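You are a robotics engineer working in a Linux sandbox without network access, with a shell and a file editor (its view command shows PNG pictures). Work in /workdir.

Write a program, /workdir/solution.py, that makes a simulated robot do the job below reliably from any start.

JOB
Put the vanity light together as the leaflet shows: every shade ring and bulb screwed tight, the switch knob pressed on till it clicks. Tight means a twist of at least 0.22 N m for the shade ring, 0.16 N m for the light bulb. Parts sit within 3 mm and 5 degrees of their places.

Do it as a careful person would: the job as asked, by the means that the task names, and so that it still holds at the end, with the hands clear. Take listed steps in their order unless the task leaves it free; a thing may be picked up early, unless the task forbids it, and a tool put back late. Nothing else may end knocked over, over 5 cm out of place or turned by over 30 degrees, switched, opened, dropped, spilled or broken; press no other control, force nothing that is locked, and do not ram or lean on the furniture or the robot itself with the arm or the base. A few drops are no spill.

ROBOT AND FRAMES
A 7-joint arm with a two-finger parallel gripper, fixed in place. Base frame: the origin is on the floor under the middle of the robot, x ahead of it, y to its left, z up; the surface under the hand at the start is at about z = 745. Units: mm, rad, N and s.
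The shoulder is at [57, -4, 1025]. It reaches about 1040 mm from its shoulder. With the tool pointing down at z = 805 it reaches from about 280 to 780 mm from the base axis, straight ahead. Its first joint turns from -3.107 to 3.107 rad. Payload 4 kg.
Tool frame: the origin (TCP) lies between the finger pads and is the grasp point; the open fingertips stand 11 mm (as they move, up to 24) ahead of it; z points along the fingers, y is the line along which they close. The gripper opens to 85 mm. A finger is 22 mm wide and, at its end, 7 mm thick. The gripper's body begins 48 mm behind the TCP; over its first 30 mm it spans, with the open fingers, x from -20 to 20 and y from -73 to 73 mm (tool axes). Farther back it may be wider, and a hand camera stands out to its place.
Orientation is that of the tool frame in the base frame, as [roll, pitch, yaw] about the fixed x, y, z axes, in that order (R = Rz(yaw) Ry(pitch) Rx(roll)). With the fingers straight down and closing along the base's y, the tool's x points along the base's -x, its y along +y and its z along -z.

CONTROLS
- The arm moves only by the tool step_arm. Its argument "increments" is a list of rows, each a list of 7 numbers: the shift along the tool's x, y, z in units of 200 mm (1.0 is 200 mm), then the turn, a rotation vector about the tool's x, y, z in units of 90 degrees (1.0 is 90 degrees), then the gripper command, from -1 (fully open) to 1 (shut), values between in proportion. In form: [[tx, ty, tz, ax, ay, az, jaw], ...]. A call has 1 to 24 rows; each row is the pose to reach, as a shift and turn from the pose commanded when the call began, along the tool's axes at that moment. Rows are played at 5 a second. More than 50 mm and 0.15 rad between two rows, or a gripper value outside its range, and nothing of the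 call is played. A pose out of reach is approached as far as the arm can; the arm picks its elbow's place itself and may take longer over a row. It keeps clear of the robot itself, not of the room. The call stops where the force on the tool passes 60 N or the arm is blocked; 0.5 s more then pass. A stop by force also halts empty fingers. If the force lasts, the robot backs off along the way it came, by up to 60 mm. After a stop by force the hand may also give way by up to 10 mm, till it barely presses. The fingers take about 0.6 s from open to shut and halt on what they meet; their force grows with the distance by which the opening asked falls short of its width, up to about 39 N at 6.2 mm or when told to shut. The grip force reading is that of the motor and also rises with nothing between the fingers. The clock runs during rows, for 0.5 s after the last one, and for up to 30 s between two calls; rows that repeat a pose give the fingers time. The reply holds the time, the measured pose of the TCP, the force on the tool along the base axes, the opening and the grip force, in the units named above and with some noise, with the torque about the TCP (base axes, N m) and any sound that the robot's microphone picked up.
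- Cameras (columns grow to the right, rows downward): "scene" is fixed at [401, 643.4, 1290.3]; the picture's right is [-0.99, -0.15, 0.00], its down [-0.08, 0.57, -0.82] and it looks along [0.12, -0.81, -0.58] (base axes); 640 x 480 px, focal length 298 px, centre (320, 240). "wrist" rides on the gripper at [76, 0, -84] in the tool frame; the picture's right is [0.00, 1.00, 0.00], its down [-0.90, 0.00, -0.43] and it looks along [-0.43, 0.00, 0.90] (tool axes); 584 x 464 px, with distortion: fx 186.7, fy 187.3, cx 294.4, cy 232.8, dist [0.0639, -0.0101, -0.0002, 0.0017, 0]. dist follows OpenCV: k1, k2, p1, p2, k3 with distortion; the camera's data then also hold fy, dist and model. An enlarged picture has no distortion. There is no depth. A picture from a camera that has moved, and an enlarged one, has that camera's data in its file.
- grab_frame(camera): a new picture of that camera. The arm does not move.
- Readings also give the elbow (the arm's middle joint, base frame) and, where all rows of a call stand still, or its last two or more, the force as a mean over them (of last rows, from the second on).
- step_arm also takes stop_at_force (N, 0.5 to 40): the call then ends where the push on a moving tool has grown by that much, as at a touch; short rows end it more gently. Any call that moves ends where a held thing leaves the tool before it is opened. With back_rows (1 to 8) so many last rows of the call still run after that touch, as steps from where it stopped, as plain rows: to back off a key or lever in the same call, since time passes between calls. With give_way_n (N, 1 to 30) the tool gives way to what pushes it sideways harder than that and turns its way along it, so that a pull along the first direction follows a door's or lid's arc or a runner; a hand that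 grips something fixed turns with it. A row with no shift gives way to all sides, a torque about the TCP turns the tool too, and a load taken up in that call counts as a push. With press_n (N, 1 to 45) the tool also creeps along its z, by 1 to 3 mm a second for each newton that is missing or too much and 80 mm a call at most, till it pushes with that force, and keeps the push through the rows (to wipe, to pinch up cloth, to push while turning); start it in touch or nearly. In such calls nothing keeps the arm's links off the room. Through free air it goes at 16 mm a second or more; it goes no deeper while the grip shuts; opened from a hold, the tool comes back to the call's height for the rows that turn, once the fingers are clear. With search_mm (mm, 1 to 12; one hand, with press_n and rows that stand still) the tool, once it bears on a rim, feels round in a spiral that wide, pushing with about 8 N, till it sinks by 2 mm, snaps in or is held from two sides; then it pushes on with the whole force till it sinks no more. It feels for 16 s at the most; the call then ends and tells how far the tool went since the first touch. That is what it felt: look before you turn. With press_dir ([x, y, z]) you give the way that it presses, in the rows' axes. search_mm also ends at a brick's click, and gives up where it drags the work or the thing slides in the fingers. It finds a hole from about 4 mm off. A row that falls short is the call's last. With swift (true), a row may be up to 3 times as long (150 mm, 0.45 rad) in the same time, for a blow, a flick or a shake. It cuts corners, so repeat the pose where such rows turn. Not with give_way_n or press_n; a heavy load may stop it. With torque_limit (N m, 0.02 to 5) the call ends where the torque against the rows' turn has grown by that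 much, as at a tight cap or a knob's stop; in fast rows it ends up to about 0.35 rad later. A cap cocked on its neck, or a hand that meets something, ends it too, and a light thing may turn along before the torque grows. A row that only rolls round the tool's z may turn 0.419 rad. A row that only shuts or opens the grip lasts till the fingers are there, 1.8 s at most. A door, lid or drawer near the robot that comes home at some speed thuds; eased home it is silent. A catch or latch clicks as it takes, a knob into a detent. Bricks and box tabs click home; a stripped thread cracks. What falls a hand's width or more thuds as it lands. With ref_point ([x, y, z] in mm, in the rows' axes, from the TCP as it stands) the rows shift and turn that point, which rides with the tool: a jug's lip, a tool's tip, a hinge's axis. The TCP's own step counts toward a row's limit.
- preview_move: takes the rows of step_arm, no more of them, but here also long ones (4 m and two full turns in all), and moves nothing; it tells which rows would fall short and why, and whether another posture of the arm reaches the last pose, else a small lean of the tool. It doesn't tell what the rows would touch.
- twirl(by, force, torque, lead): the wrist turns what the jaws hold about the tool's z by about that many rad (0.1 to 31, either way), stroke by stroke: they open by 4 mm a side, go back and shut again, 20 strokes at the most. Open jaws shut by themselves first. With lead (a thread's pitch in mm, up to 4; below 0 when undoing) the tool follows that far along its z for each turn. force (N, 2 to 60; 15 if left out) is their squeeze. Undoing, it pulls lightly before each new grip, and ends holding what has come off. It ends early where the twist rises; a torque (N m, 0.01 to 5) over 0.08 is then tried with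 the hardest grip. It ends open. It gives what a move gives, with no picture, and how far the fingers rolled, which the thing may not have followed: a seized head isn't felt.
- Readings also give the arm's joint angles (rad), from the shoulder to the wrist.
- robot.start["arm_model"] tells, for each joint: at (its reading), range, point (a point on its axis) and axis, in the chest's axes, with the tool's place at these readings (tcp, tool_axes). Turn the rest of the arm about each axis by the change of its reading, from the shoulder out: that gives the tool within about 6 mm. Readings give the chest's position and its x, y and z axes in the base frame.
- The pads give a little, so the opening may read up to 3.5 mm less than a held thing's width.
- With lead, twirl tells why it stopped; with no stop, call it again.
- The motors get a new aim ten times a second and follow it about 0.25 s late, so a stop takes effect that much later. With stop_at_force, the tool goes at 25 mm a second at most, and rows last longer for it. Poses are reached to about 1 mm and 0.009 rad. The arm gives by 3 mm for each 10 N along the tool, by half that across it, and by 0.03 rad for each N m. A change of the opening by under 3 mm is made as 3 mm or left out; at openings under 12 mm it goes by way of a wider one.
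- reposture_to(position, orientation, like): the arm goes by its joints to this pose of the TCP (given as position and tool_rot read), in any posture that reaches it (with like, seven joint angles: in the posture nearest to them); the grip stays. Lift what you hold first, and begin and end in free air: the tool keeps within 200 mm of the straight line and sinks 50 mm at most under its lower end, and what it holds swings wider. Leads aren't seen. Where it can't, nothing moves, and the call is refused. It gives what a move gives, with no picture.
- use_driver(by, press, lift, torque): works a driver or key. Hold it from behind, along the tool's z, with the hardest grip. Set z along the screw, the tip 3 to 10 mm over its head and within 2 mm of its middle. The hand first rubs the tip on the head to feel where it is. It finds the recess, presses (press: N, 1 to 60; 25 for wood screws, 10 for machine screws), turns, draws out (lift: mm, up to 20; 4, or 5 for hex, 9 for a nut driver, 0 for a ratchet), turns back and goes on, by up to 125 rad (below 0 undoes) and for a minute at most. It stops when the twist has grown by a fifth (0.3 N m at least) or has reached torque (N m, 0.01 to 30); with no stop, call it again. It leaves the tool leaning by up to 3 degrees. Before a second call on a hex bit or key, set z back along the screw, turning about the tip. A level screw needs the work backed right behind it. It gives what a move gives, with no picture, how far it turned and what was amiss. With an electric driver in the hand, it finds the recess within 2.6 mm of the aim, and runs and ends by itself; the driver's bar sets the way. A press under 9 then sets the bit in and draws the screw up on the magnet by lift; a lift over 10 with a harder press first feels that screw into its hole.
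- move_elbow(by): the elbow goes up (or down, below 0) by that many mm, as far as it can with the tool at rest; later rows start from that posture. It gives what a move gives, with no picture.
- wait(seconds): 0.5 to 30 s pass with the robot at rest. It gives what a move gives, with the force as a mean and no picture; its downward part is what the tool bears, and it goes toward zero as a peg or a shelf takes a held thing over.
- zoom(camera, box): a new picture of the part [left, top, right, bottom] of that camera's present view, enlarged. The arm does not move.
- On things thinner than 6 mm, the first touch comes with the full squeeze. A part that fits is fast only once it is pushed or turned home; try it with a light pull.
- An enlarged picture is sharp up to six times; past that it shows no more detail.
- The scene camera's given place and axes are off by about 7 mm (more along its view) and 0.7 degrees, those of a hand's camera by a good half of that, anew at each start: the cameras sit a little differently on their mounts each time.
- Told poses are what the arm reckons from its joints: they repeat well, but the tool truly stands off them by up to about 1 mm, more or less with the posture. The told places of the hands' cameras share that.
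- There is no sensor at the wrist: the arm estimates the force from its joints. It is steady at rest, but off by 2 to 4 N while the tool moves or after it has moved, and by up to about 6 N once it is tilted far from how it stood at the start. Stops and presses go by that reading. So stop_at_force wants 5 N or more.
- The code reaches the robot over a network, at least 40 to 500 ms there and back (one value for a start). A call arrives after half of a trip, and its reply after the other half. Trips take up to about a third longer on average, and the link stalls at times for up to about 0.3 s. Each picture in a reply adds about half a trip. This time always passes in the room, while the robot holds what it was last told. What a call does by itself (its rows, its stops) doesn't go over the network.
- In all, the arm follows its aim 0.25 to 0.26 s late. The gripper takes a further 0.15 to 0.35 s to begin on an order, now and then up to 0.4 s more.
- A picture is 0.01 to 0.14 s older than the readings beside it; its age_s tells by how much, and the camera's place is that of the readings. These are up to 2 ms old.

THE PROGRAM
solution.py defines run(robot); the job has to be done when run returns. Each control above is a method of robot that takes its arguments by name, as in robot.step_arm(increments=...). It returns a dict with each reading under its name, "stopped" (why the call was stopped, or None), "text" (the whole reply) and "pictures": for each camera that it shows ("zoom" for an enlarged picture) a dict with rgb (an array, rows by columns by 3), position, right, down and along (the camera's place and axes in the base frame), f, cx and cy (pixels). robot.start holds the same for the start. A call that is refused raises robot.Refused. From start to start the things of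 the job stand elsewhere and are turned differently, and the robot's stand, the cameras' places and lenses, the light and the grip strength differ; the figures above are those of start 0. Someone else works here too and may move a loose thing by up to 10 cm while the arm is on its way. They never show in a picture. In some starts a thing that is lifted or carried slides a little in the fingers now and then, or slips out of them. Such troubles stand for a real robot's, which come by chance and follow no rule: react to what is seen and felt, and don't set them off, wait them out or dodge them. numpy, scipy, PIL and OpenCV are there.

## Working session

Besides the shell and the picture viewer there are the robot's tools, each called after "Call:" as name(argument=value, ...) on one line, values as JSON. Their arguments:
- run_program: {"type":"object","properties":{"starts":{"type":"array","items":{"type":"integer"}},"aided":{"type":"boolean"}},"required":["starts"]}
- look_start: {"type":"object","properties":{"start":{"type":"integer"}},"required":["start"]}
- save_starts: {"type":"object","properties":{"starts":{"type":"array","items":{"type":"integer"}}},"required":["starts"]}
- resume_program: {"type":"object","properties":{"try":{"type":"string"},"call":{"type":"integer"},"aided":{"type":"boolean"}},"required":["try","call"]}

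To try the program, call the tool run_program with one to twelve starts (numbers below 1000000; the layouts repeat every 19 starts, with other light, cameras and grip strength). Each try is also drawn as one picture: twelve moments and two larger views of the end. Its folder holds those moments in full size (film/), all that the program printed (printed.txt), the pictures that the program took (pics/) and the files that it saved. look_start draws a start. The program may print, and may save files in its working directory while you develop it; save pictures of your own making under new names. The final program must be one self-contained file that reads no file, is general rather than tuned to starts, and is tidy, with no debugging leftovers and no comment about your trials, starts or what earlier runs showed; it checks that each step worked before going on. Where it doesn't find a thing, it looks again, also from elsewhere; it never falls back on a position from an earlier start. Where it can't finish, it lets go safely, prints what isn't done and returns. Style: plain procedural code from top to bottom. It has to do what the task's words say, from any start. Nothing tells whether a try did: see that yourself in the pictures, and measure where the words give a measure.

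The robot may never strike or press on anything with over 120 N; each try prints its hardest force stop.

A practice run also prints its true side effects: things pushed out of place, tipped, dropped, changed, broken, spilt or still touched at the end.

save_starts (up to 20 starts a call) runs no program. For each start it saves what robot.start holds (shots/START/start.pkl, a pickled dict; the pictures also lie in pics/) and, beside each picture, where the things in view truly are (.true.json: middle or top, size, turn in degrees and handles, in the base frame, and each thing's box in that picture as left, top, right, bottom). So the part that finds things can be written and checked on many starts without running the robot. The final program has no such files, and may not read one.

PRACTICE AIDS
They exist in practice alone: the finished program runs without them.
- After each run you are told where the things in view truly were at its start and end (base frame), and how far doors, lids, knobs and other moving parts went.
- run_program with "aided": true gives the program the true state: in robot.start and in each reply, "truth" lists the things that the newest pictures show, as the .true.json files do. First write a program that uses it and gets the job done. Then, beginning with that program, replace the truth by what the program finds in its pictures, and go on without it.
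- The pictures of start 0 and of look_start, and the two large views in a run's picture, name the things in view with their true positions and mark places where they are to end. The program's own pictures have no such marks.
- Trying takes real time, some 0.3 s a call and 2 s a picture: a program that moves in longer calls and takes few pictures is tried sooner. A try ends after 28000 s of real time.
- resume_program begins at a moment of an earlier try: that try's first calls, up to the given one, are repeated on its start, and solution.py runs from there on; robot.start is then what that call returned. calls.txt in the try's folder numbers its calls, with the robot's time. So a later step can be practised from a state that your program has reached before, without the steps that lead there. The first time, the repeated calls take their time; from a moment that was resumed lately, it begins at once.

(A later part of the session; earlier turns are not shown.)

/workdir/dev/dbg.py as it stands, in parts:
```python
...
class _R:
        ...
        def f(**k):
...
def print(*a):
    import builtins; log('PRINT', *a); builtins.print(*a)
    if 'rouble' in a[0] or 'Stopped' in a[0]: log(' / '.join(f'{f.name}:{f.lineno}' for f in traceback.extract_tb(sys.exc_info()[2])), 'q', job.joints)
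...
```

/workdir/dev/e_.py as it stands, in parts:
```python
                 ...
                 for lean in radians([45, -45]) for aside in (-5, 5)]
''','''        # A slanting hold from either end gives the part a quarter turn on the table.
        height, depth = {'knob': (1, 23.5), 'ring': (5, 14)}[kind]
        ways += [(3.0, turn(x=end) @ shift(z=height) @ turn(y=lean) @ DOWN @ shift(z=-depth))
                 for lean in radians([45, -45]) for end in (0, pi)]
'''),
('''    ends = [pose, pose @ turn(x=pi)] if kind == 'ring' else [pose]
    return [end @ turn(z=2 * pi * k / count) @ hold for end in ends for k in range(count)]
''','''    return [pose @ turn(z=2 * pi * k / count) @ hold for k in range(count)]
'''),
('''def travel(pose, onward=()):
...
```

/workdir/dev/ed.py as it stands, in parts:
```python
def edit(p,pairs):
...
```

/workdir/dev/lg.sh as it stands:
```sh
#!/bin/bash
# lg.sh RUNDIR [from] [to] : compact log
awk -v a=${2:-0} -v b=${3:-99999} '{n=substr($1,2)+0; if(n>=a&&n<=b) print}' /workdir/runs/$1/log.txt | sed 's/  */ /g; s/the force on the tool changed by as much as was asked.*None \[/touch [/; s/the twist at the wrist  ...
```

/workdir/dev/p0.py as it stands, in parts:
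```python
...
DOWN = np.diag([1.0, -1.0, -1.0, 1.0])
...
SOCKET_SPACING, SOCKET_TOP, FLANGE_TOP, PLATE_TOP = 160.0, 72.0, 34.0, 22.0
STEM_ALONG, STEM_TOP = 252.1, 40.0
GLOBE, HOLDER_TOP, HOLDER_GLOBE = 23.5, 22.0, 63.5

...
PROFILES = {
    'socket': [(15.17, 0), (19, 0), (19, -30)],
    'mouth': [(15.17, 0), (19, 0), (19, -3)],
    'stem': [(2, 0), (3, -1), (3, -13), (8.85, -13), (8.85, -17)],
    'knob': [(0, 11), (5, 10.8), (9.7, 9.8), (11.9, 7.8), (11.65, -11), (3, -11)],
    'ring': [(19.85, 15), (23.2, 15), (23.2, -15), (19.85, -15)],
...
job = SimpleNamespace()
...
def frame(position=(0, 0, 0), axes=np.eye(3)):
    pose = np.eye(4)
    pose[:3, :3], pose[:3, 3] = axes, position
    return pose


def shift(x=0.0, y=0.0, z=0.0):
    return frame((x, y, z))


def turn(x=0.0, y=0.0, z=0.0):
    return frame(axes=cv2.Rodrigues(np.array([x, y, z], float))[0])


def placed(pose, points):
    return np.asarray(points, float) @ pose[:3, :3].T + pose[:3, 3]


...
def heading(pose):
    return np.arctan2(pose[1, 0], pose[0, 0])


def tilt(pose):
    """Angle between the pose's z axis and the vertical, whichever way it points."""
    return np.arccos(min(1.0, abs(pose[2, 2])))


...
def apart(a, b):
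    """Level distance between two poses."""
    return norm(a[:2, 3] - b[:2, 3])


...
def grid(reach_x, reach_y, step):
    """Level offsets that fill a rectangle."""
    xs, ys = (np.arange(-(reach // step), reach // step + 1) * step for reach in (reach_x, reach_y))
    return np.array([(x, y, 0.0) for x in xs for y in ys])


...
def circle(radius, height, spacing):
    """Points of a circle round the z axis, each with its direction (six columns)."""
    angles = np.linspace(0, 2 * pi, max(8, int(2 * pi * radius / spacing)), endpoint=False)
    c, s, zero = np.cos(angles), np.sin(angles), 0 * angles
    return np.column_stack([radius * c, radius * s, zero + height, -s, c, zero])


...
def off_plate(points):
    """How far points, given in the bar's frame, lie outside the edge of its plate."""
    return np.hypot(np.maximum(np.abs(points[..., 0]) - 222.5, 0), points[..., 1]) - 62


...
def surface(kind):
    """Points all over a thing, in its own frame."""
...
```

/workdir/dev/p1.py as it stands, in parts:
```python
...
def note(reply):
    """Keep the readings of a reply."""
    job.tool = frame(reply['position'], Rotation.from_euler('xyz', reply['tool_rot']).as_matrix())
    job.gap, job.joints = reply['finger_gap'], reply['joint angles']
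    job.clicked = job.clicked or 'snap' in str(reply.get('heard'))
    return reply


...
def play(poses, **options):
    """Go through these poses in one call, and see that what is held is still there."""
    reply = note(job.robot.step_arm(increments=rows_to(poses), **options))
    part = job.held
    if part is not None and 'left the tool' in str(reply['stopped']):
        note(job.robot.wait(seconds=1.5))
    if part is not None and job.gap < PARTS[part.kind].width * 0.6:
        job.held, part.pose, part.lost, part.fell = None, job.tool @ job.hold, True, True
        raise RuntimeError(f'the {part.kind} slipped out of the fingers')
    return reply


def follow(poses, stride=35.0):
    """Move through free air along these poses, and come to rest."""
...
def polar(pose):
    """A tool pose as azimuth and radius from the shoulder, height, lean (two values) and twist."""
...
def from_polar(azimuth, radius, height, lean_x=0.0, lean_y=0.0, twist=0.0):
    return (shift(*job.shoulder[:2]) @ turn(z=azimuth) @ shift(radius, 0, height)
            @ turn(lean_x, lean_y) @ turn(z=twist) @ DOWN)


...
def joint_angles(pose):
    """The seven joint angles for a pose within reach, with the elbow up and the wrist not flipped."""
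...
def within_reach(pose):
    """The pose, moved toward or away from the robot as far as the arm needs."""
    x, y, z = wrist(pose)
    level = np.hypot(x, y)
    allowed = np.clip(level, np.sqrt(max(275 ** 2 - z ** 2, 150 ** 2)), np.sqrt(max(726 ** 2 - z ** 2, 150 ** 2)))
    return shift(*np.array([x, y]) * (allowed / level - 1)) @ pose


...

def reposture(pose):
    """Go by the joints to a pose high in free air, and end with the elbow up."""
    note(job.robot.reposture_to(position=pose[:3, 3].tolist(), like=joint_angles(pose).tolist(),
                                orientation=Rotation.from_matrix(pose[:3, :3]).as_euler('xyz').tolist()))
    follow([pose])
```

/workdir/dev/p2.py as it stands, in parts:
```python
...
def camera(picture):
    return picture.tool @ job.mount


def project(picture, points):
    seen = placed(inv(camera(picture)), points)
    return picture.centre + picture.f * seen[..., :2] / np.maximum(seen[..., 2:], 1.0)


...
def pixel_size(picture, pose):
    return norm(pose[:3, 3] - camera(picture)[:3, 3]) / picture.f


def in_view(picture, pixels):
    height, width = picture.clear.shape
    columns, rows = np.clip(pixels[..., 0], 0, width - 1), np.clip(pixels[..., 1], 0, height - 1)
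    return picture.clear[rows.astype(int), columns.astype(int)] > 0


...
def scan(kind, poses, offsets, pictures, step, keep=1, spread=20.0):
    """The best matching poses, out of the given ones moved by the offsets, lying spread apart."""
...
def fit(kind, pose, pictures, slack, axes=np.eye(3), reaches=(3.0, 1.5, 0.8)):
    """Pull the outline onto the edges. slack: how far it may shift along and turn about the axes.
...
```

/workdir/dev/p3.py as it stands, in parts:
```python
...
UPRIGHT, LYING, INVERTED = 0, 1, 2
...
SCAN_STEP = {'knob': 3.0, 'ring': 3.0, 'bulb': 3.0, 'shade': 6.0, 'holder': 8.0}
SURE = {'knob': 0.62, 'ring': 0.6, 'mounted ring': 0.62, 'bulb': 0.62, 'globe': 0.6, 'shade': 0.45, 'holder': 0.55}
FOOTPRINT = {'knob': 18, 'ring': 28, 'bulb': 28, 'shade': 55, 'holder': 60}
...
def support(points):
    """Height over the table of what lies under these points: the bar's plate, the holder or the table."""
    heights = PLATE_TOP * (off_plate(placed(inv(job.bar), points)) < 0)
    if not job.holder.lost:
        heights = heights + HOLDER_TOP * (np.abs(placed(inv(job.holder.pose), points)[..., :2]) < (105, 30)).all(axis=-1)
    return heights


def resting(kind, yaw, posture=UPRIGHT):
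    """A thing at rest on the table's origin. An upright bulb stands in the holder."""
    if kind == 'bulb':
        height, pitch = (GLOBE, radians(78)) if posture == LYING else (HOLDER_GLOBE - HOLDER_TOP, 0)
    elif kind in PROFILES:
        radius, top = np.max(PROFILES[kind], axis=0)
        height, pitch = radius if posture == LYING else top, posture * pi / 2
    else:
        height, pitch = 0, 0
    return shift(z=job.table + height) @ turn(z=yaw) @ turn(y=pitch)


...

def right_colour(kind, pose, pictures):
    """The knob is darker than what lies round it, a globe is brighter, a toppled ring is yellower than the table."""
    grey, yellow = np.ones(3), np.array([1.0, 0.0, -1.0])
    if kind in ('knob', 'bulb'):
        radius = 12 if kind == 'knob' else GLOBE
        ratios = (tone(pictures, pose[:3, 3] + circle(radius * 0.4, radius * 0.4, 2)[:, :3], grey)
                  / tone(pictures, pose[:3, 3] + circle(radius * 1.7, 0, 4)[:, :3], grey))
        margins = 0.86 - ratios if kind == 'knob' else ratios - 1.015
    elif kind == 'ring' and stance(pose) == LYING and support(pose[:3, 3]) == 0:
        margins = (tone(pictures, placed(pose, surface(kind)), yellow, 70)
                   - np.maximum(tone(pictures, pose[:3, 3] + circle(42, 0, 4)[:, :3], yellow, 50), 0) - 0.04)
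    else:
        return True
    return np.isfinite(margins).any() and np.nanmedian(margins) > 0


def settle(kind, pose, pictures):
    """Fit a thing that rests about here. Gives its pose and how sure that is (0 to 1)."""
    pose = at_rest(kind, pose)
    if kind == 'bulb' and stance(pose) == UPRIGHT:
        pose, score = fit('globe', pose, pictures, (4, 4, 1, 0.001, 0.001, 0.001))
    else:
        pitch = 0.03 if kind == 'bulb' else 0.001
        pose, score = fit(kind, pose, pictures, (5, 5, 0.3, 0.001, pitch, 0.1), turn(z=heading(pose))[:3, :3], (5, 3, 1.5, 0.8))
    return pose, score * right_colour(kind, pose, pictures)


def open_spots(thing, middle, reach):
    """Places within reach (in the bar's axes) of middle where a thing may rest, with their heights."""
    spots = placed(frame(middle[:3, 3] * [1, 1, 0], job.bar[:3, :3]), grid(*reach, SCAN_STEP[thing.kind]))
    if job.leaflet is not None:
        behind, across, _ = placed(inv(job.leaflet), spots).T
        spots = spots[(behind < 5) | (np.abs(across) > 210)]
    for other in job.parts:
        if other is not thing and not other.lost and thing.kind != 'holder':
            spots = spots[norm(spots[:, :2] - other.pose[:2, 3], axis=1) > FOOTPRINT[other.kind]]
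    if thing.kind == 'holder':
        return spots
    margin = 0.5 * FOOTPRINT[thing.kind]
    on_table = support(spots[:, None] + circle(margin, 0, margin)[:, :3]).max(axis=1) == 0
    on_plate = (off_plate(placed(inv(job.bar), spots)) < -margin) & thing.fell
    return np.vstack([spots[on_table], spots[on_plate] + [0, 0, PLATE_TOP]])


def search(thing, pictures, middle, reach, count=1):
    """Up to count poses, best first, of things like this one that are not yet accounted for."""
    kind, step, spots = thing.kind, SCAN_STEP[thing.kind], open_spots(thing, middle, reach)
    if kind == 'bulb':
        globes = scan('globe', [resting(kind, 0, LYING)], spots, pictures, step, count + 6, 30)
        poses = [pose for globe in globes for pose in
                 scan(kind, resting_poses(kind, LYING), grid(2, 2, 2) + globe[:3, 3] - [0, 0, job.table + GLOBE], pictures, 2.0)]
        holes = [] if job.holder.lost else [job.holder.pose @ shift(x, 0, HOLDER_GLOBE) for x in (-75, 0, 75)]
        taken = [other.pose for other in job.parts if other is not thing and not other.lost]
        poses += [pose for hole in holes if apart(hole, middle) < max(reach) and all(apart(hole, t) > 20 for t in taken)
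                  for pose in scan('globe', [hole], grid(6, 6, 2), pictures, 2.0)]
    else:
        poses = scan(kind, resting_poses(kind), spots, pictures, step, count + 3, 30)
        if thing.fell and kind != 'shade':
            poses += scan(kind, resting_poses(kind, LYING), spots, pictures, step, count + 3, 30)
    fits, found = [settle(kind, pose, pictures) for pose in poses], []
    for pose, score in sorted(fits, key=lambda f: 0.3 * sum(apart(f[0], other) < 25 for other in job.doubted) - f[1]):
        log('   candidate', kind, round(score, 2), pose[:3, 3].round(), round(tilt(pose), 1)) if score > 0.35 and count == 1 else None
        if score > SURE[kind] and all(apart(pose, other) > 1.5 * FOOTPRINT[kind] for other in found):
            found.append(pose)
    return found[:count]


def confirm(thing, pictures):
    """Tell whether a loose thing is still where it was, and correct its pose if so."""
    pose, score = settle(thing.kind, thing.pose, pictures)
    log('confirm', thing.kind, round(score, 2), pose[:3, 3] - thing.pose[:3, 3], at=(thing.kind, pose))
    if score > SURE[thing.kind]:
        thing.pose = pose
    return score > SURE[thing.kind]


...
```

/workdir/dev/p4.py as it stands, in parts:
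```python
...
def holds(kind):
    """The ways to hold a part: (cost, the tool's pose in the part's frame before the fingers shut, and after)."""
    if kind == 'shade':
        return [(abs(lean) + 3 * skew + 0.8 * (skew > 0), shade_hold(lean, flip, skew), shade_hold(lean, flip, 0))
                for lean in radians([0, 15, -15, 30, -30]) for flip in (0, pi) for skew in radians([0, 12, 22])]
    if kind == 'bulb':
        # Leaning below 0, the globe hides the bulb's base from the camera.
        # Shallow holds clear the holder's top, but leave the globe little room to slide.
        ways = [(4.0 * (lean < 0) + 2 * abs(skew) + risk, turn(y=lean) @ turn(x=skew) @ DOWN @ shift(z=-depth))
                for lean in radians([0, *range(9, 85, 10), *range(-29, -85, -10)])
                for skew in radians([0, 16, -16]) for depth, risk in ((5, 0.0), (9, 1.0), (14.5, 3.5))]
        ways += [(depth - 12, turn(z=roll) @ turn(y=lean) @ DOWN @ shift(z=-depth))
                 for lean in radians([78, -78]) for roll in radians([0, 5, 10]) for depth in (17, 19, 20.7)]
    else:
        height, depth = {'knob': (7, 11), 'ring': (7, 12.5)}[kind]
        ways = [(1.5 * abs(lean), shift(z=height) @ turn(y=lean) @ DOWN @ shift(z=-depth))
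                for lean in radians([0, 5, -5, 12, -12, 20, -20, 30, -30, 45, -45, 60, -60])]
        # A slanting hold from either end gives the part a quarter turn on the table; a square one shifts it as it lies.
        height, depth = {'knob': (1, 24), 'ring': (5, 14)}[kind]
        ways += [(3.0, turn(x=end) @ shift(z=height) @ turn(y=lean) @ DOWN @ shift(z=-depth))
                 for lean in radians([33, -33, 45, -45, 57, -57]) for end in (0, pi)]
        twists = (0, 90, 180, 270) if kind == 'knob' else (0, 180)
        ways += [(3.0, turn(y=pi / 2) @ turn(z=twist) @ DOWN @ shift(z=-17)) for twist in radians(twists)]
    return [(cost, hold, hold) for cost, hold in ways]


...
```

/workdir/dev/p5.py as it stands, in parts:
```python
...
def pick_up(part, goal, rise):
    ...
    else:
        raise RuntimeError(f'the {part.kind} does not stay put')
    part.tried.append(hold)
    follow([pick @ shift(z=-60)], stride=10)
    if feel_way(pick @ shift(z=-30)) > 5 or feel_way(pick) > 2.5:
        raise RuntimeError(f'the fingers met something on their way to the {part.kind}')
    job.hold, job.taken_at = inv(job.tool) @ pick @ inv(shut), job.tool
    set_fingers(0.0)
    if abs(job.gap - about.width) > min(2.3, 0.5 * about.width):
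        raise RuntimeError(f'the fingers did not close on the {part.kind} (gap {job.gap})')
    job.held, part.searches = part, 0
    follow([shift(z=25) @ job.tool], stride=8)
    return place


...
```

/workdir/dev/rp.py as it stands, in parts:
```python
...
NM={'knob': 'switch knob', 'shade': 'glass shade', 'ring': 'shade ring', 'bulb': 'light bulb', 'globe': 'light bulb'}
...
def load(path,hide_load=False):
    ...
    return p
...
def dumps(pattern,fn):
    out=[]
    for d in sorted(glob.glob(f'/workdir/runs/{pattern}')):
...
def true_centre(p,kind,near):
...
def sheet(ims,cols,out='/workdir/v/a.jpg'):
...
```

```bash
cd /workdir && awk '$1>=627 && $1<=642 || /^    /&&p {print; p=($1>=627&&$1<=642)}' runs/025_start93/trace.txt | cut -c1-260 | head -30; bash dev/lg.sh 025_start93 638 680 | grep -v -E "candidate|preview|attempt:|confirm (bulb|holder)|track|  bar| bar " | cut -c1-190 | head; for r in 86 90 95; do echo == $r; grep -E "move aside ring|relocate ring" runs/025_start$r/log.txt | sed 's/  */ /g' | cut -c1-150; done
python3 - <<'EOF'
exec(open('/workdir/dev/rp.py').read())
sheet([load(f'/workdir/runs/025_start93/z{n}.pkl').rgb for n in (498,588,562,506,596,622)],3)
EOF
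```

```text
627 1111.8 step_arm play<follow<pick_up<move_aside {} rows 6 p [481.1, 167.5, 798.5] F [-1.4, -1.8, -0.3] T [0.1, -0.14, -0.18] gap 48.1 ff 39.1 q [0.482, 1.176, 0.878, 2.461, -2.105, 1.808, 2.929] None None
629 1116.9 step_arm play<follow<travel<lay_down {} rows 22 p [491.3, 190.6, 803.8] F [-0.9, 2.4, -0.1] T [-0.33, -0.13, 0.12] gap 48.1 ff 38.8 q [1.257, 1.37, 1.391, 1.358, -0.709, 1.48, 1.012] None None
630 1117.7 step_arm play<follow<travel<lay_down {} rows 1 p [491.4, 190.6, 804.9] F [-1.0, 2.3, -0.4] T [-0.33, -0.14, 0.07] gap 48.1 ff 39.6 q [1.253, 1.372, 1.391, 1.349, -0.703, 1.489, 1.009] None None
631 1121.6 step_arm play<feel_way<lay_down<move_aside {'stop_at_force': 6} rows 16 p [491.0, 190.7, 780.5] F [-1.2, 1.6, -0.5] T [-0.41, 0.0, 0.14] gap 48.1 ff 38.9 q [1.255, 1.407, 1.372, 1.361, -0.738, 1.454, 1.0] stopped in row 16: the force on the tool cha
632 1123.4 step_arm play<set_fingers<let_go<lay_down {} rows 4 p [491.0, 190.8, 780.5] F [-0.8, 2.2, -0.8] T [-0.41, 0.0, 0.12] gap 58.1 ff 0.1 q [1.255, 1.407, 1.372, 1.361, -0.738, 1.454, 1.0] None None
633 1125.6 step_arm play<follow<withdraw<let_go {} rows 8 p [493.9, 222.3, 825.0] F [-1.1, 2.9, 0.1] T [-0.4, -0.1, -0.17] gap 58.1 ff 0.1 q [1.255, 1.354, 1.407, 1.244, -0.696, 1.58, 0.953] None None
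635 1129.7 step_arm play<follow<overlook<check_bar {} rows 17 p [584.0, 152.9, 1015.1] F [-1.4, 0.8, 0.7] T [-0.12, 0.01, -0.18] gap 84.8 ff 0.1 q [0.935, 0.904, 1.546, 1.288, -0.974, 1.651, 0.675] None None
636 1132.9 move_elbow overlook<check_bar<bring<next_step {'by': 200} rows 0 p [584.5, 152.8, 1015.0] F [-0.1, -0.1, 0.3] T [-0.09, -0.02, -0.19] gap 84.8 ff 0.1 q [0.489, 0.532, 0.358, 1.267, -0.192, 1.283, 0.147] None None
637 1134.1 step_arm play<follow<overlook<check_bar {} rows 3 p [583.7, 151.9, 1014.9] F [-0.3, 0.2, 0.5] T [-0.15, -0.04, -0.13] gap 84.8 ff 0.0 q [0.48, 0.529, 0.354, 1.272, -0.202, 1.279, 0.157] None None
638 1134.1 zoom take_picture<picture_of<overlook<check_bar {'camera': 'wrist', 'box': [165, 32, 490, 291]} rows 0 p None F None T None gap None ff None q None None None
    bar [652, 130, 781] -86 0; shade [653, 130, 809] -25 0; shade [641, 290, 809] 34 0; shade [664, -30, 809] 154 0; ring [446, -184, 29] -66 90; bulb [384, -46, 765] -18 79; ring [641, 289, 797] -141 0; bulb [341, 80, 762] -149 73; ring [487, 178, 769] -27 90
640 1137.3 step_arm play<follow<overlook<look_round {} rows 10 p [424.7, 189.3, 1014.9] F [-0.3, 0.6, 0.9] T [0.0, 0.03, -0.22] gap 84.8 ff 0.1 q [0.698, 0.211, 0.272, 1.733, -0.066, 1.112, 0.063] None None
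641 1137.3 zoom take_picture<picture_of<overlook<look_round {'camera': 'wrist', 'box': [182, 51, 456, 268]} rows 0 p None F None T None gap None ff None q None None None
    bar [652, 130, 781] -86 0; shade [653, 130, 809] -25 0; shade [641, 290, 809] 34 0; shade [664, -30, 809] 154 0; ring [446, -184, 29] -66 90; bulb [384, -46, 765] -18 79; ring [641, 289, 797] -141 0; bulb [341, 80, 762] -149 73; ring [487, 178, 769] -27 90
642 1140.1 step_arm play<set_fingers<pick_up<move_aside {} rows 4 p [424.7, 189.3, 1014.9] F [-0.4, 0.6, 1.0] T [0.02, 0.0, -0.21] gap 58.1 ff 0.2 q [0.696, 0.211, 0.271, 1.733, -0.066, 1.112, 0.072] None None
    bar [652, 130, 781] -86 0; shade [653, 130, 809] -25 0; shade [641, 290, 809] 34 0; shade [664, -30, 809] 154 0; ring [446, -184, 29] -66 90; bulb [384, -46, 765] -18 79; ring [641, 289, 797] -141 0; bulb [341, 80, 762] -149 73; ring [487, 178, 769] -27 90
[638 1134s] bring ring [(inf, ([488., 178.]), 1)]
[641 1137s] confirm ring 0.83 [-0.95 0.75 -1.05] | true-est [-0.3 -0.3 0.8] tilt 90 est 90
[641 1137s] confirm ring 0.84 [ 0. -0. -0.] | true-est [-0.3 -0.3 0.8] tilt 90 est 90
[644 1140s] plan ring pick [ 0.38 453.49 779.91 0.38 -0.44 -2.43] place [ 0.41 454.13 772.6 -0.51 -0.86 -0.54] hold [ 0. -57. 0.] 17.24
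[647 1147s] confirm ring 0.79 [0.06 1.18 0.02] | true-est [-0.4 -1.5 0.8] tilt 90 est 90
[652 1160s] move aside ring [487.41 179.51 768.18] [488.7 178.11 759.97] 1 0
[656 1171s] >> step_arm stopped in row 15: the force on the tool changed by as much as was ask None [477.3, 179.7, 771.9] [-1.1, -0.4, -0.3] 47.5
[663 1183s] bring ring [(0.3, ([489., 178.]), 1)]
[668 1190s] confirm ring 0.85 [-0.48 -0.08 0.68] | true-est [ 0.5 -0.2 0.1] tilt 0 est 0
[668 1190s] confirm ring 0.84 [-0. 0.01 -0.01] | true-est [ 0.5 -0.2 0.1] tilt 0 est 0
== 86
[321 535s] relocate ring [106.58 30.3 -52.61] | true-est [3.9 1.6 0.6] tilt 90 est 90
[348 578s] relocate ring [-14.95 4. -64.04] | true-est [ 0.5 -0.2 -0.1] tilt 0 est 0
== 90
[229 369s] relocate ring [ 49.13 32.78 -86.18] | true-est [-0.5 -1.2 1.1] tilt 90 est 90
[253 405s] relocate ring [ -0.86 7.51 -25.44] | true-est [ 0.3 -0.1 0.5] tilt 0 est 0
[282 448s] relocate ring [ 60.55 146.52 -125.88] | true-est [0.7 0.4 0.3] tilt 180 est 0
[430 742s] move aside ring [530.67 11.54 767.95] [455.13 -79.92 767.86] 1 1
[453 785s] move aside ring [455.58 -76.25 768.14] [ 475.07 -139.97 759.66] 1 0
[486 839s] relocate ring [ 0.63 -1.41 -25.81] | true-est [-1.1 0.4 0.4] tilt 180 est 0
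[537 924s] move aside ring [508.68 562.05 759.87] [474.81 600.19 767.86] 2 1
[564 972s] move aside ring [473.01 601.4 768.03] [474.71 600. 759.66] 1 0
[633 1192s] move aside ring [ 477.61 -140.46 759.6 ] [ 475.28 -139.85 767.86] 2 1
[645 1215s] relocate ring [-17.07 -4.3 0.5 ] | true-est [-0.7 0.3 1.1] tilt 90 est 90
[655 1235s] move aside ring [ 458.16 -143.47 767.96] [ 474.99 -139.9 759.66] 1 0
== 95
[301 553s] relocate ring [-120.14 85.52 -127.77] | true-est [124.8 37.1 -0.2] tilt 0 est 0
[342 625s] relocate ring [ 0.05 0.74 -125.08] | true-est [ 0.7 -0.1 -0.1] tilt 0 est 0
[391 874s] relocate ring [-24.7 85. -0.09] | true-est [ 24.2 -84.3 -0.1] tilt 0 est 0
[451 1084s] relocate ring [ -7.86 52.58 -124.96] | true-est [-0.6 -0.7 -0.2] tilt 180 est 0
[492 1156s] relocate ring [-0.12 0.75 0.97] | true-est [-0.3 -0.2 -0.1] tilt 180 est 0
[509 1188s] move aside ring [396.68 103.15 760.27] [504.94 268.74 768.29] 2 1
[521 1212s] relocate ring [ 2.92 -3.29 -9.14] | true-est [ 2.3 -0.5 0.7] tilt 90 est 90
[532 1237s] move aside ring [511.27 264.64 768.51] [505.19 269.24 760.09] 1 0
```

View /workdir/v/a.jpg

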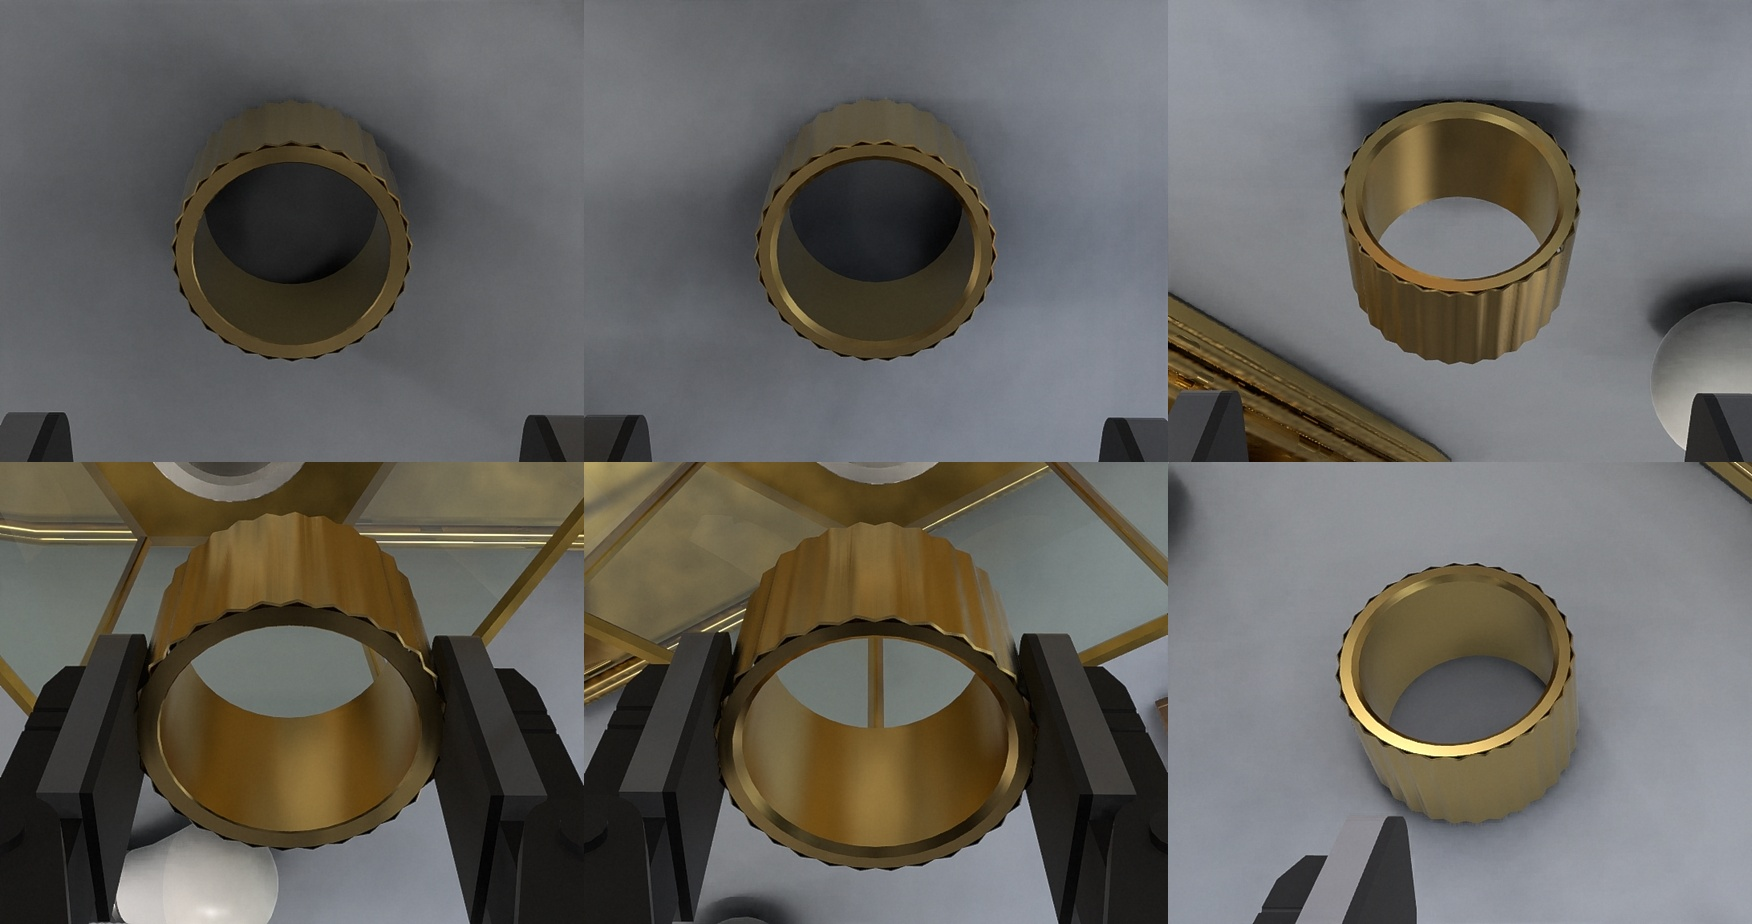

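```bash
cd /workdir && grep -E "^    " runs/025_start91/trace.txt | tail -3 | cut -c1-400; python3 - <<'EOF'
exec(open('/workdir/dev/rp.py').read())
ims=[]
for r,pt in (('91',[439,-4,771]),('86',[526,341,769])):
    got=[]
    for path in dumps(f'025_start{r}','take_picture'):
        if int(path[-7:-4])<(372 if r=='91' else 322): continue
        p=load(path); px=project(p,np.array(pt,float))
        if in_view(p,px) and 40<px[0]<540 and 40<px[1]<420: got.append((pixel_size(p,frame(pt)),path,px))
    got.sort(key=lambda g:g[0])
    for s,path,px in (got[0],got[len(got)//3],got[2*len(got)//3]):
        p=load(path); c=px.astype(int); im=np.pad(p.rgb,((150,150),(150,150),(0,0)))[c[1]+70:c[1]+230,c[0]+70:c[0]+230]
        im=cv2.resize(im,None,fx=2.5,fy=2.5,interpolation=cv2.INTER_CUBIC); cv2.putText(im,path[-16:-4],(5,20),0,.6,(0,255,0),2); ims.append(im); print(path,s,p.stack[-4:],true_centre(p,'ring',pt))
sheet(ims,3)
EOF
```

```text
    bar [615, 170, 781] -90 0; shade [614, 171, 809] 90 0; shade [616, 329, 809] -90 0; shade [615, 11, 809] -90 0; ring [91, 277, 20] 106 0; bulb [750, 98, 765] 55 79; ring [615, 170, 797] -19 0; bulb [728, -149, 765] 173 79; ring [439, -4, 771] -107 36; bulb [532, 31, 778] -26 104; knob [615, -82, 783] 172 0
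    bar [615, 170, 781] -90 0; shade [614, 171, 809] 90 0; shade [616, 329, 809] -90 0; shade [615, 11, 809] -90 0; ring [91, 277, 20] 106 0; bulb [750, 98, 765] 55 79; ring [615, 170, 797] -19 0; bulb [728, -149, 765] 173 79; ring [439, -4, 771] -107 36; bulb [532, 31, 778] -26 104; knob [615, -82, 783] 172 0
    bar [615, 170, 781] -90 0; shade [614, 171, 809] 90 0; shade [616, 329, 809] -90 0; shade [615, 11, 809] -90 0; ring [91, 277, 20] 106 0; bulb [750, 98, 765] 55 79; ring [615, 170, 797] -19 0; bulb [728, -149, 765] 173 79; ring [439, -4, 771] -107 36; bulb [532, 31, 778] -26 104; knob [615, -82, 783] 172 0
/workdir/runs/025_start91/z482.pkl 0.7182846405898611 ['overlook', 'picture_of', 'take_picture', 'f'] {'name': 'shade ring', 'centre': [440.0, -4.0, 771.0], 'size': [47.0, 47.0, 30.0], 'yaw': -106.0, 'tilt': 36, 'foot_top_z': [741.0, 801.0]}
/workdir/runs/025_start91/z462.pkl 1.2277928072466533 ['look_again', 'survey', 'take_picture', 'f'] {'name': 'shade ring', 'centre': [440.0, -4.0, 771.0], 'size': [47.0, 47.0, 30.0], 'yaw': -106.0, 'tilt': 36, 'foot_top_z': [741.0, 801.0]}
/workdir/runs/025_start91/z688.pkl 1.366908659606639 ['look_again', 'survey', 'take_picture', 'f'] {'name': 'shade ring', 'centre': [439.0, -4.0, 771.0], 'size': [47.0, 47.0, 30.0], 'yaw': -107.0, 'tilt': 36, 'foot_top_z': [741.0, 801.0]}
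/workdir/runs/025_start86/z409.pkl 0.3136274384296629 ['measure_hold', 'picture_of', 'take_picture', 'f'] {'name': 'shade ring', 'centre': [531.0, 343.0, 769.0], 'size': [47.0, 47.0, 30.0], 'yaw': -158.0, 'tilt': 90, 'foot_top_z': [740.0, 798.0]}
/workdir/runs/025_start86/z506.pkl 0.9048000979773381 ['overlook', 'picture_of', 'take_picture', 'f'] {'name': 'shade ring', 'centre': [526.0, 341.0, 769.0], 'size': [47.0, 47.0, 30.0], 'yaw': -159.0, 'tilt': 90, 'foot_top_z': [745.0, 793.0]}
/workdir/runs/025_start86/z441.pkl 1.0604489889602176 ['overlook', 'picture_of', 'take_picture', 'f'] {'name': 'shade ring', 'centre': [526.0, 341.0, 769.0], 'size': [47.0, 47.0, 30.0], 'yaw': -159.0, 'tilt': 90, 'foot_top_z': [745.0, 793.0]}
```

View /workdir/v/a.jpg

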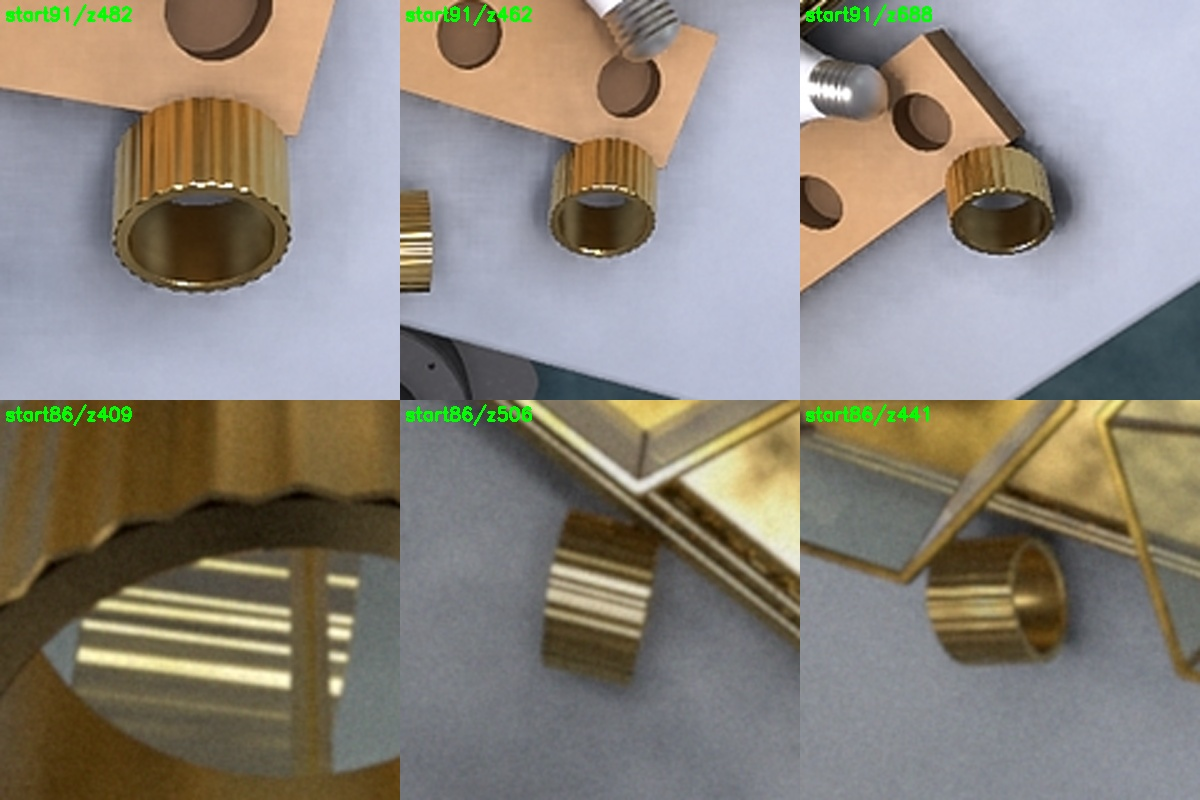

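```bash
cd /workdir && cp -r dev/p?.py dev/old1/ && python3 - <<'EOF'
exec(open('dev/ed.py').read())
edit('p1.py',[(("def reposture",None),'''def reposture(pose, halvings=2):
    """Go by the joints to a pose high in free air, and end with the elbow up. A way that is refused is split in two."""
    try:
        note(job.robot.reposture_to(position=pose[:3, 3].tolist(), like=joint_angles(pose).tolist(),
                                    orientation=Rotation.from_matrix(pose[:3, :3]).as_euler('xyz').tolist()))
    except job.robot.Refused:
        if halvings == 0:
            raise
        reposture(within_reach(from_polar(*(polar(job.tool) + polar(pose)) / 2)), halvings - 1)
        reposture(pose, halvings - 1)
    follow([pose])
'''),("width * 0.6","width / 2")])
edit('p3.py',[(("def resting(","def right_colour"),'''def resting(kind, yaw, posture=UPRIGHT, lean=0.0):
    """A thing at rest on the table's origin, leaning on something by that angle. An upright bulb is sunk as in the holder."""
    pose = turn(z=yaw) @ turn(y=posture * (radians(78) if kind == 'bulb' else pi / 2) + lean)
    lowest = placed(pose, surface(kind))[:, 2].min() if kind in PROFILES else 0
    return shift(z=job.table - lowest - HOLDER_DEPTH * (kind == 'bulb' and posture == UPRIGHT)) @ pose


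def stance(pose):
    return UPRIGHT if pose[2, 2] > 0.7 else INVERTED if pose[2, 2] < -0.7 else LYING


def leaning(kind, pose):
    """The angle by which a thing is propped up from the way it would rest on flat ground."""
    angle = np.arccos(np.clip(pose[2, 2], -1, 1)) - np.arccos(resting(kind, 0, stance(pose))[2, 2])
    return angle if abs(angle) > 0.2 and kind in PROFILES else 0.0


def at_rest(kind, pose):
    """The resting pose that is nearest to this one."""
    lean = leaning(kind, pose)
    yaw = np.arctan2(pose[1, 2], pose[0, 2]) if stance(pose) == LYING or lean else heading(pose)
    return shift(*pose[:2, 3], support(pose[:3, 3]) * (kind != 'holder' and not lean)) @ resting(kind, yaw, stance(pose), lean)


def resting_poses(kind, posture=UPRIGHT):
    """The different ways in which a thing can rest on the table's origin."""
    yaws = {'shade': range(0, 60, 10), 'holder': range(0, 180, 9)}.get(kind, [0])
    if posture == LYING:
        yaws = {'bulb': range(0, 360, 10), 'ring': range(0, 180, 15), 'knob': range(0, 360, 15)}[kind]
    return [resting(kind, yaw, posture) for yaw in radians(yaws)]


def leaning_poses(kind):
    """The ways in which a thing can rest on the table's origin when it is propped up on an edge."""
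    leans = (15, 27, 39) if kind == 'bulb' else (-70, -53, -36, -19)
    return [resting(kind, yaw, LYING, lean) for yaw in radians(range(0, 360, 15)) for lean in radians(leans)]


'''),
("""    elif kind == 'ring' and stance(pose) == LYING and support(pose[:3, 3]) == 0:""","""    elif kind == 'ring' and tilt(pose) > 0.2 and support(pose[:3, 3]) == 0:"""),
("""        pitch = 0.03 if kind == 'bulb' else 0.001
        pose, score = fit(kind, pose, pictures, (5, 5, 0.3, 0.001, pitch, 0.1), turn(z=heading(pose))[:3, :3], (5, 3, 1.5, 0.8))
""","""        rise, pitch = (1.5, 0.1) if leaning(kind, pose) else (0.3, 0.03 if kind == 'bulb' else 0.001)
        pose, score = fit(kind, pose, pictures, (5, 5, rise, 0.001, pitch, 0.1), turn(z=heading(pose))[:3, :3], (5, 3, 1.5, 0.8))
"""),
(("def open_spots","def confirm"),'''def open_spots(thing, middle, reach):
    """Places within reach (in the bar's axes) of middle where a thing may rest: flat ones with their heights, and by an edge."""
    spots = placed(frame(middle[:3, 3] * [1, 1, 0], job.bar[:3, :3]), grid(*reach, SCAN_STEP[thing.kind]))
    if job.leaflet is not None:
        behind, across, _ = placed(inv(job.leaflet), spots).T
        spots = spots[(behind < 5) | (np.abs(across) > 210)]
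    for other in job.parts:
        if other is not thing and not other.lost and thing.kind != 'holder':
            spots = spots[norm(spots[:, :2] - other.pose[:2, 3], axis=1) > FOOTPRINT[other.kind]]
    if thing.kind == 'holder':
        return spots, spots[:0]
    margin = 0.5 * FOOTPRINT[thing.kind]
    on_table = support(spots[:, None] + circle(margin, 0, margin)[:, :3]).max(axis=1) == 0
    on_plate = (off_plate(placed(inv(job.bar), spots)) < -margin) & thing.fell
    by_edge = (support(spots) == 0) & (support(spots[:, None] + circle(2.2 * margin, 0, margin)[:, :3]).max(axis=1) > 0)
    return np.vstack([spots[on_table], spots[on_plate] + [0, 0, PLATE_TOP]]), spots[by_edge]


def candidates(thing, pictures, middle, reach, count):
    """Rough poses at which the pictures show something like this thing."""
    kind, step = thing.kind, SCAN_STEP[thing.kind]
    spots, by_edge = open_spots(thing, middle, reach)
    if kind == 'bulb':
        lying = resting_poses(kind, LYING) + leaning_poses(kind) * (thing.searches > 0)
        globes = scan('globe', lying[:1], spots, pictures, step, count + 6, 30)
        poses = [pose for globe in globes
                 for pose in scan(kind, lying, grid(2, 2, 2) + globe[:3, 3] - lying[0][:3, 3], pictures, 2.0)]
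        holes = [] if job.holder.lost else [job.holder.pose @ shift(x) for x in (-75, 0, 75)]
        taken = [other.pose for other in job.parts if other is not thing and not other.lost]
        return poses + [pose for hole in holes if apart(hole, middle) < max(reach) and all(apart(hole, t) > 20 for t in taken)
                        for pose in scan('globe', [at_rest(kind, hole)], grid(6, 6, 2), pictures, 2.0)]
    poses = scan(kind, resting_poses(kind), spots, pictures, step, count + 3, 30)
    if thing.fell and kind != 'shade':
        poses += scan(kind, resting_poses(kind, LYING), spots, pictures, step, count + 3, 30)
    if thing.fell and kind == 'ring':
        poses += scan(kind, leaning_poses(kind), by_edge, pictures, step, count + 3, 30)
    return poses


def search(thing, pictures, middle, reach, count=1):
    """Up to count poses, best first, of things like this one that are not yet accounted for."""
    def doubt(pose):
        return 0.3 * sum(apart(pose, other) < 25 for other in job.doubted) + 0.05 * (leaning(kind, pose) != 0)

    kind, found = thing.kind, []
    fits = [settle(kind, pose, pictures) for pose in candidates(thing, pictures, middle, reach, count)]
    for pose, score in sorted(fits, key=lambda f: doubt(f[0]) - f[1]):
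        log('   candidate', kind, round(score, 2), pose[:3, 3].round(), round(tilt(pose), 1)) if score > 0.35 and count == 1 else None
        if score > SURE[kind] and all(apart(pose, other) > 1.5 * FOOTPRINT[kind] for other in found):
            found.append(pose)
    return found[:count]


''')])
edit('p0.py',[("GLOBE, HOLDER_TOP, HOLDER_GLOBE = 23.5, 22.0, 63.5","GLOBE, HOLDER_TOP, HOLDER_DEPTH = 23.5, 22.0, 18.0")])
edit('p4.py',[(("        # A slanting hold from either end","    return [(cost, hold, hold)"),'''        # A slanting hold from either end gives the part a quarter turn on the table.
        height, depth = {'knob': (1, 24), 'ring': (5, 14)}[kind]
        ways += [(3.0, turn(x=end) @ shift(z=height) @ turn(y=lean) @ DOWN @ shift(z=-depth))
                 for lean in radians([33, -33, 45, -45, 57, -57]) for end in (0, pi)]
        # A square hold, by the sides or by the ends, shifts it as it lies.
        by_ends = {'knob': 17, 'ring': 31}[kind]
        ways += [(cost, turn(y=pi / 2) @ turn(z=twist + flip) @ DOWN @ shift(z=-depth))
                 for cost, twist, depth in ((3.0, 0, 17), (4.0, pi / 2, by_ends)) for flip in (0, pi)]
''')])
edit('p5.py',[("""    if abs(job.gap - about.width) > min(2.3, 0.5 * about.width):""","""    width = np.ptp(surface(part.kind)[:, 2]) if abs(hold[2, 1]) > 0.9 else about.width
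    if abs(job.gap - width) > min(2.3, 0.5 * width):""")])
EOF
grep -n HOLDER_GLOBE dev/p?.py
cat > dev/y13.py <<'EOF'
exec(open('/workdir/dev/rp.py').read())
def log(*a,**k): print(*a)
for path,kind in [a.split(':') for a in sys.argv[1:]]:
    p=load('/workdir/runs/'+path); 
    for t in job.parts:
        if t.kind==kind and t.socket is None:
            tt=[x for x in p.truth if x['name']==NM[kind]]
            t.lost=True; t.fell=True; t.searches=1
    t=[t for t in job.parts if t.kind==kind and t.socket is None][0]
    mid=frame(camera(p)[:3,3]+camera(p)[:3,2]*300)
    t0=time.time(); r=search(t,[p],mid,(200,200)); print(path,round(time.time()-t0,1),[(x['centre'],x['tilt']) for x in tt])
EOF
OMP_NUM_THREADS=1 python3 dev/y13.py 025_start91/z482.pkl:ring 025_start91/z462.pkl:ring 025_start91/z482.pkl:bulb 025_start86/z506.pkl:ring  025_start86/z441.pkl:ring 025_start93/z487.pkl:ring 025_start90/z229.pkl:ring
```

```text
   candidate ring 0.88 [393.  83. 768.] 1.6
   candidate ring 0.78 [440.  -3. 772.] 0.6
   candidate ring 0.42 [576. -27. 790.] 1.6
025_start91/z482.pkl 2.1 [([91.0, 277.0, 20.0], 0), ([394.0, 83.0, 769.0], 90), ([440.0, -4.0, 771.0], 36)]
   candidate ring 0.86 [393.  82. 768.] 1.6
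   candidate ring 0.69 [440.  -4. 771.] 0.6
   candidate ring 0.53 [575. 259. 790.] 1.6
   candidate ring 0.38 [576.  85. 790.] 1.6
   candidate ring 0.42 [551. 249. 772.] 1.3
025_start91/z462.pkl 2.0 [([91.0, 277.0, 20.0], 0), ([394.0, 83.0, 769.0], 90), ([440.0, -4.0, 771.0], 36)]
   candidate bulb 0.41 [437.  41. 769.] 1.4
   candidate bulb 0.4 [541.  42. 769.] 1.4
025_start91/z482.pkl 1.2 [([750.0, 98.0, 765.0], 79), ([728.0, -149.0, 765.0], 79), ([532.0, 32.0, 779.0], 105)]
   candidate ring 0.49 [578. 110. 790.] 1.6
   candidate ring 0.47 [537. 339. 768.] 1.6
   candidate ring 0.46 [572. 314. 790.] 1.6
   candidate ring 0.39 [543. 340. 772.] 1.2
   candidate ring 0.39 [550. 276. 772.] 1.3
025_start86/z506.pkl 1.9 [([615.0, 380.0, 797.0], 0), ([526.0, 341.0, 769.0], 90), ([614.0, 220.0, 797.0], 0)]
   candidate ring 0.68 [525. 342. 768.] 1.6
   candidate ring 0.63 [506.  26. 772.] 1.3
   candidate ring 0.55 [597. 285. 790.] 1.6
   candidate ring 0.46 [527. 342. 771.] 1.3
025_start86/z441.pkl 2.6 [([615.0, 380.0, 797.0], 0), ([526.0, 341.0, 769.0], 90), ([614.0, 220.0, 797.0], 0)]
   candidate ring 0.86 [452. 121. 768.] 1.6
   candidate ring 0.5 [602. -46. 772.] 1.3
   candidate ring 0.48 [453. 122. 772.] 1.2
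   candidate ring 0.41 [618. 213. 790.] 1.6
025_start93/z487.pkl 2.3 [([446.0, -184.0, 29.0], 90), ([511.0, 419.0, 760.0], 0), ([452.0, 121.0, 769.0], 90)]
   candidate ring 0.7 [530.  12. 768.] 1.6
   candidate ring 0.59 [535.   5. 772.] 1.2
   candidate ring 0.39 [574. 136. 790.] 1.6
   candidate ring 0.37 [590. -32. 790.] 1.6
   candidate ring 0.37 [545. 115. 772.] 1.2
025_start90/z229.pkl 1.7 [([492.0, 389.0, 760.0], 0), ([413.0, 410.0, 760.0], 0), ([530.0, 11.0, 769.0], 90)]
```

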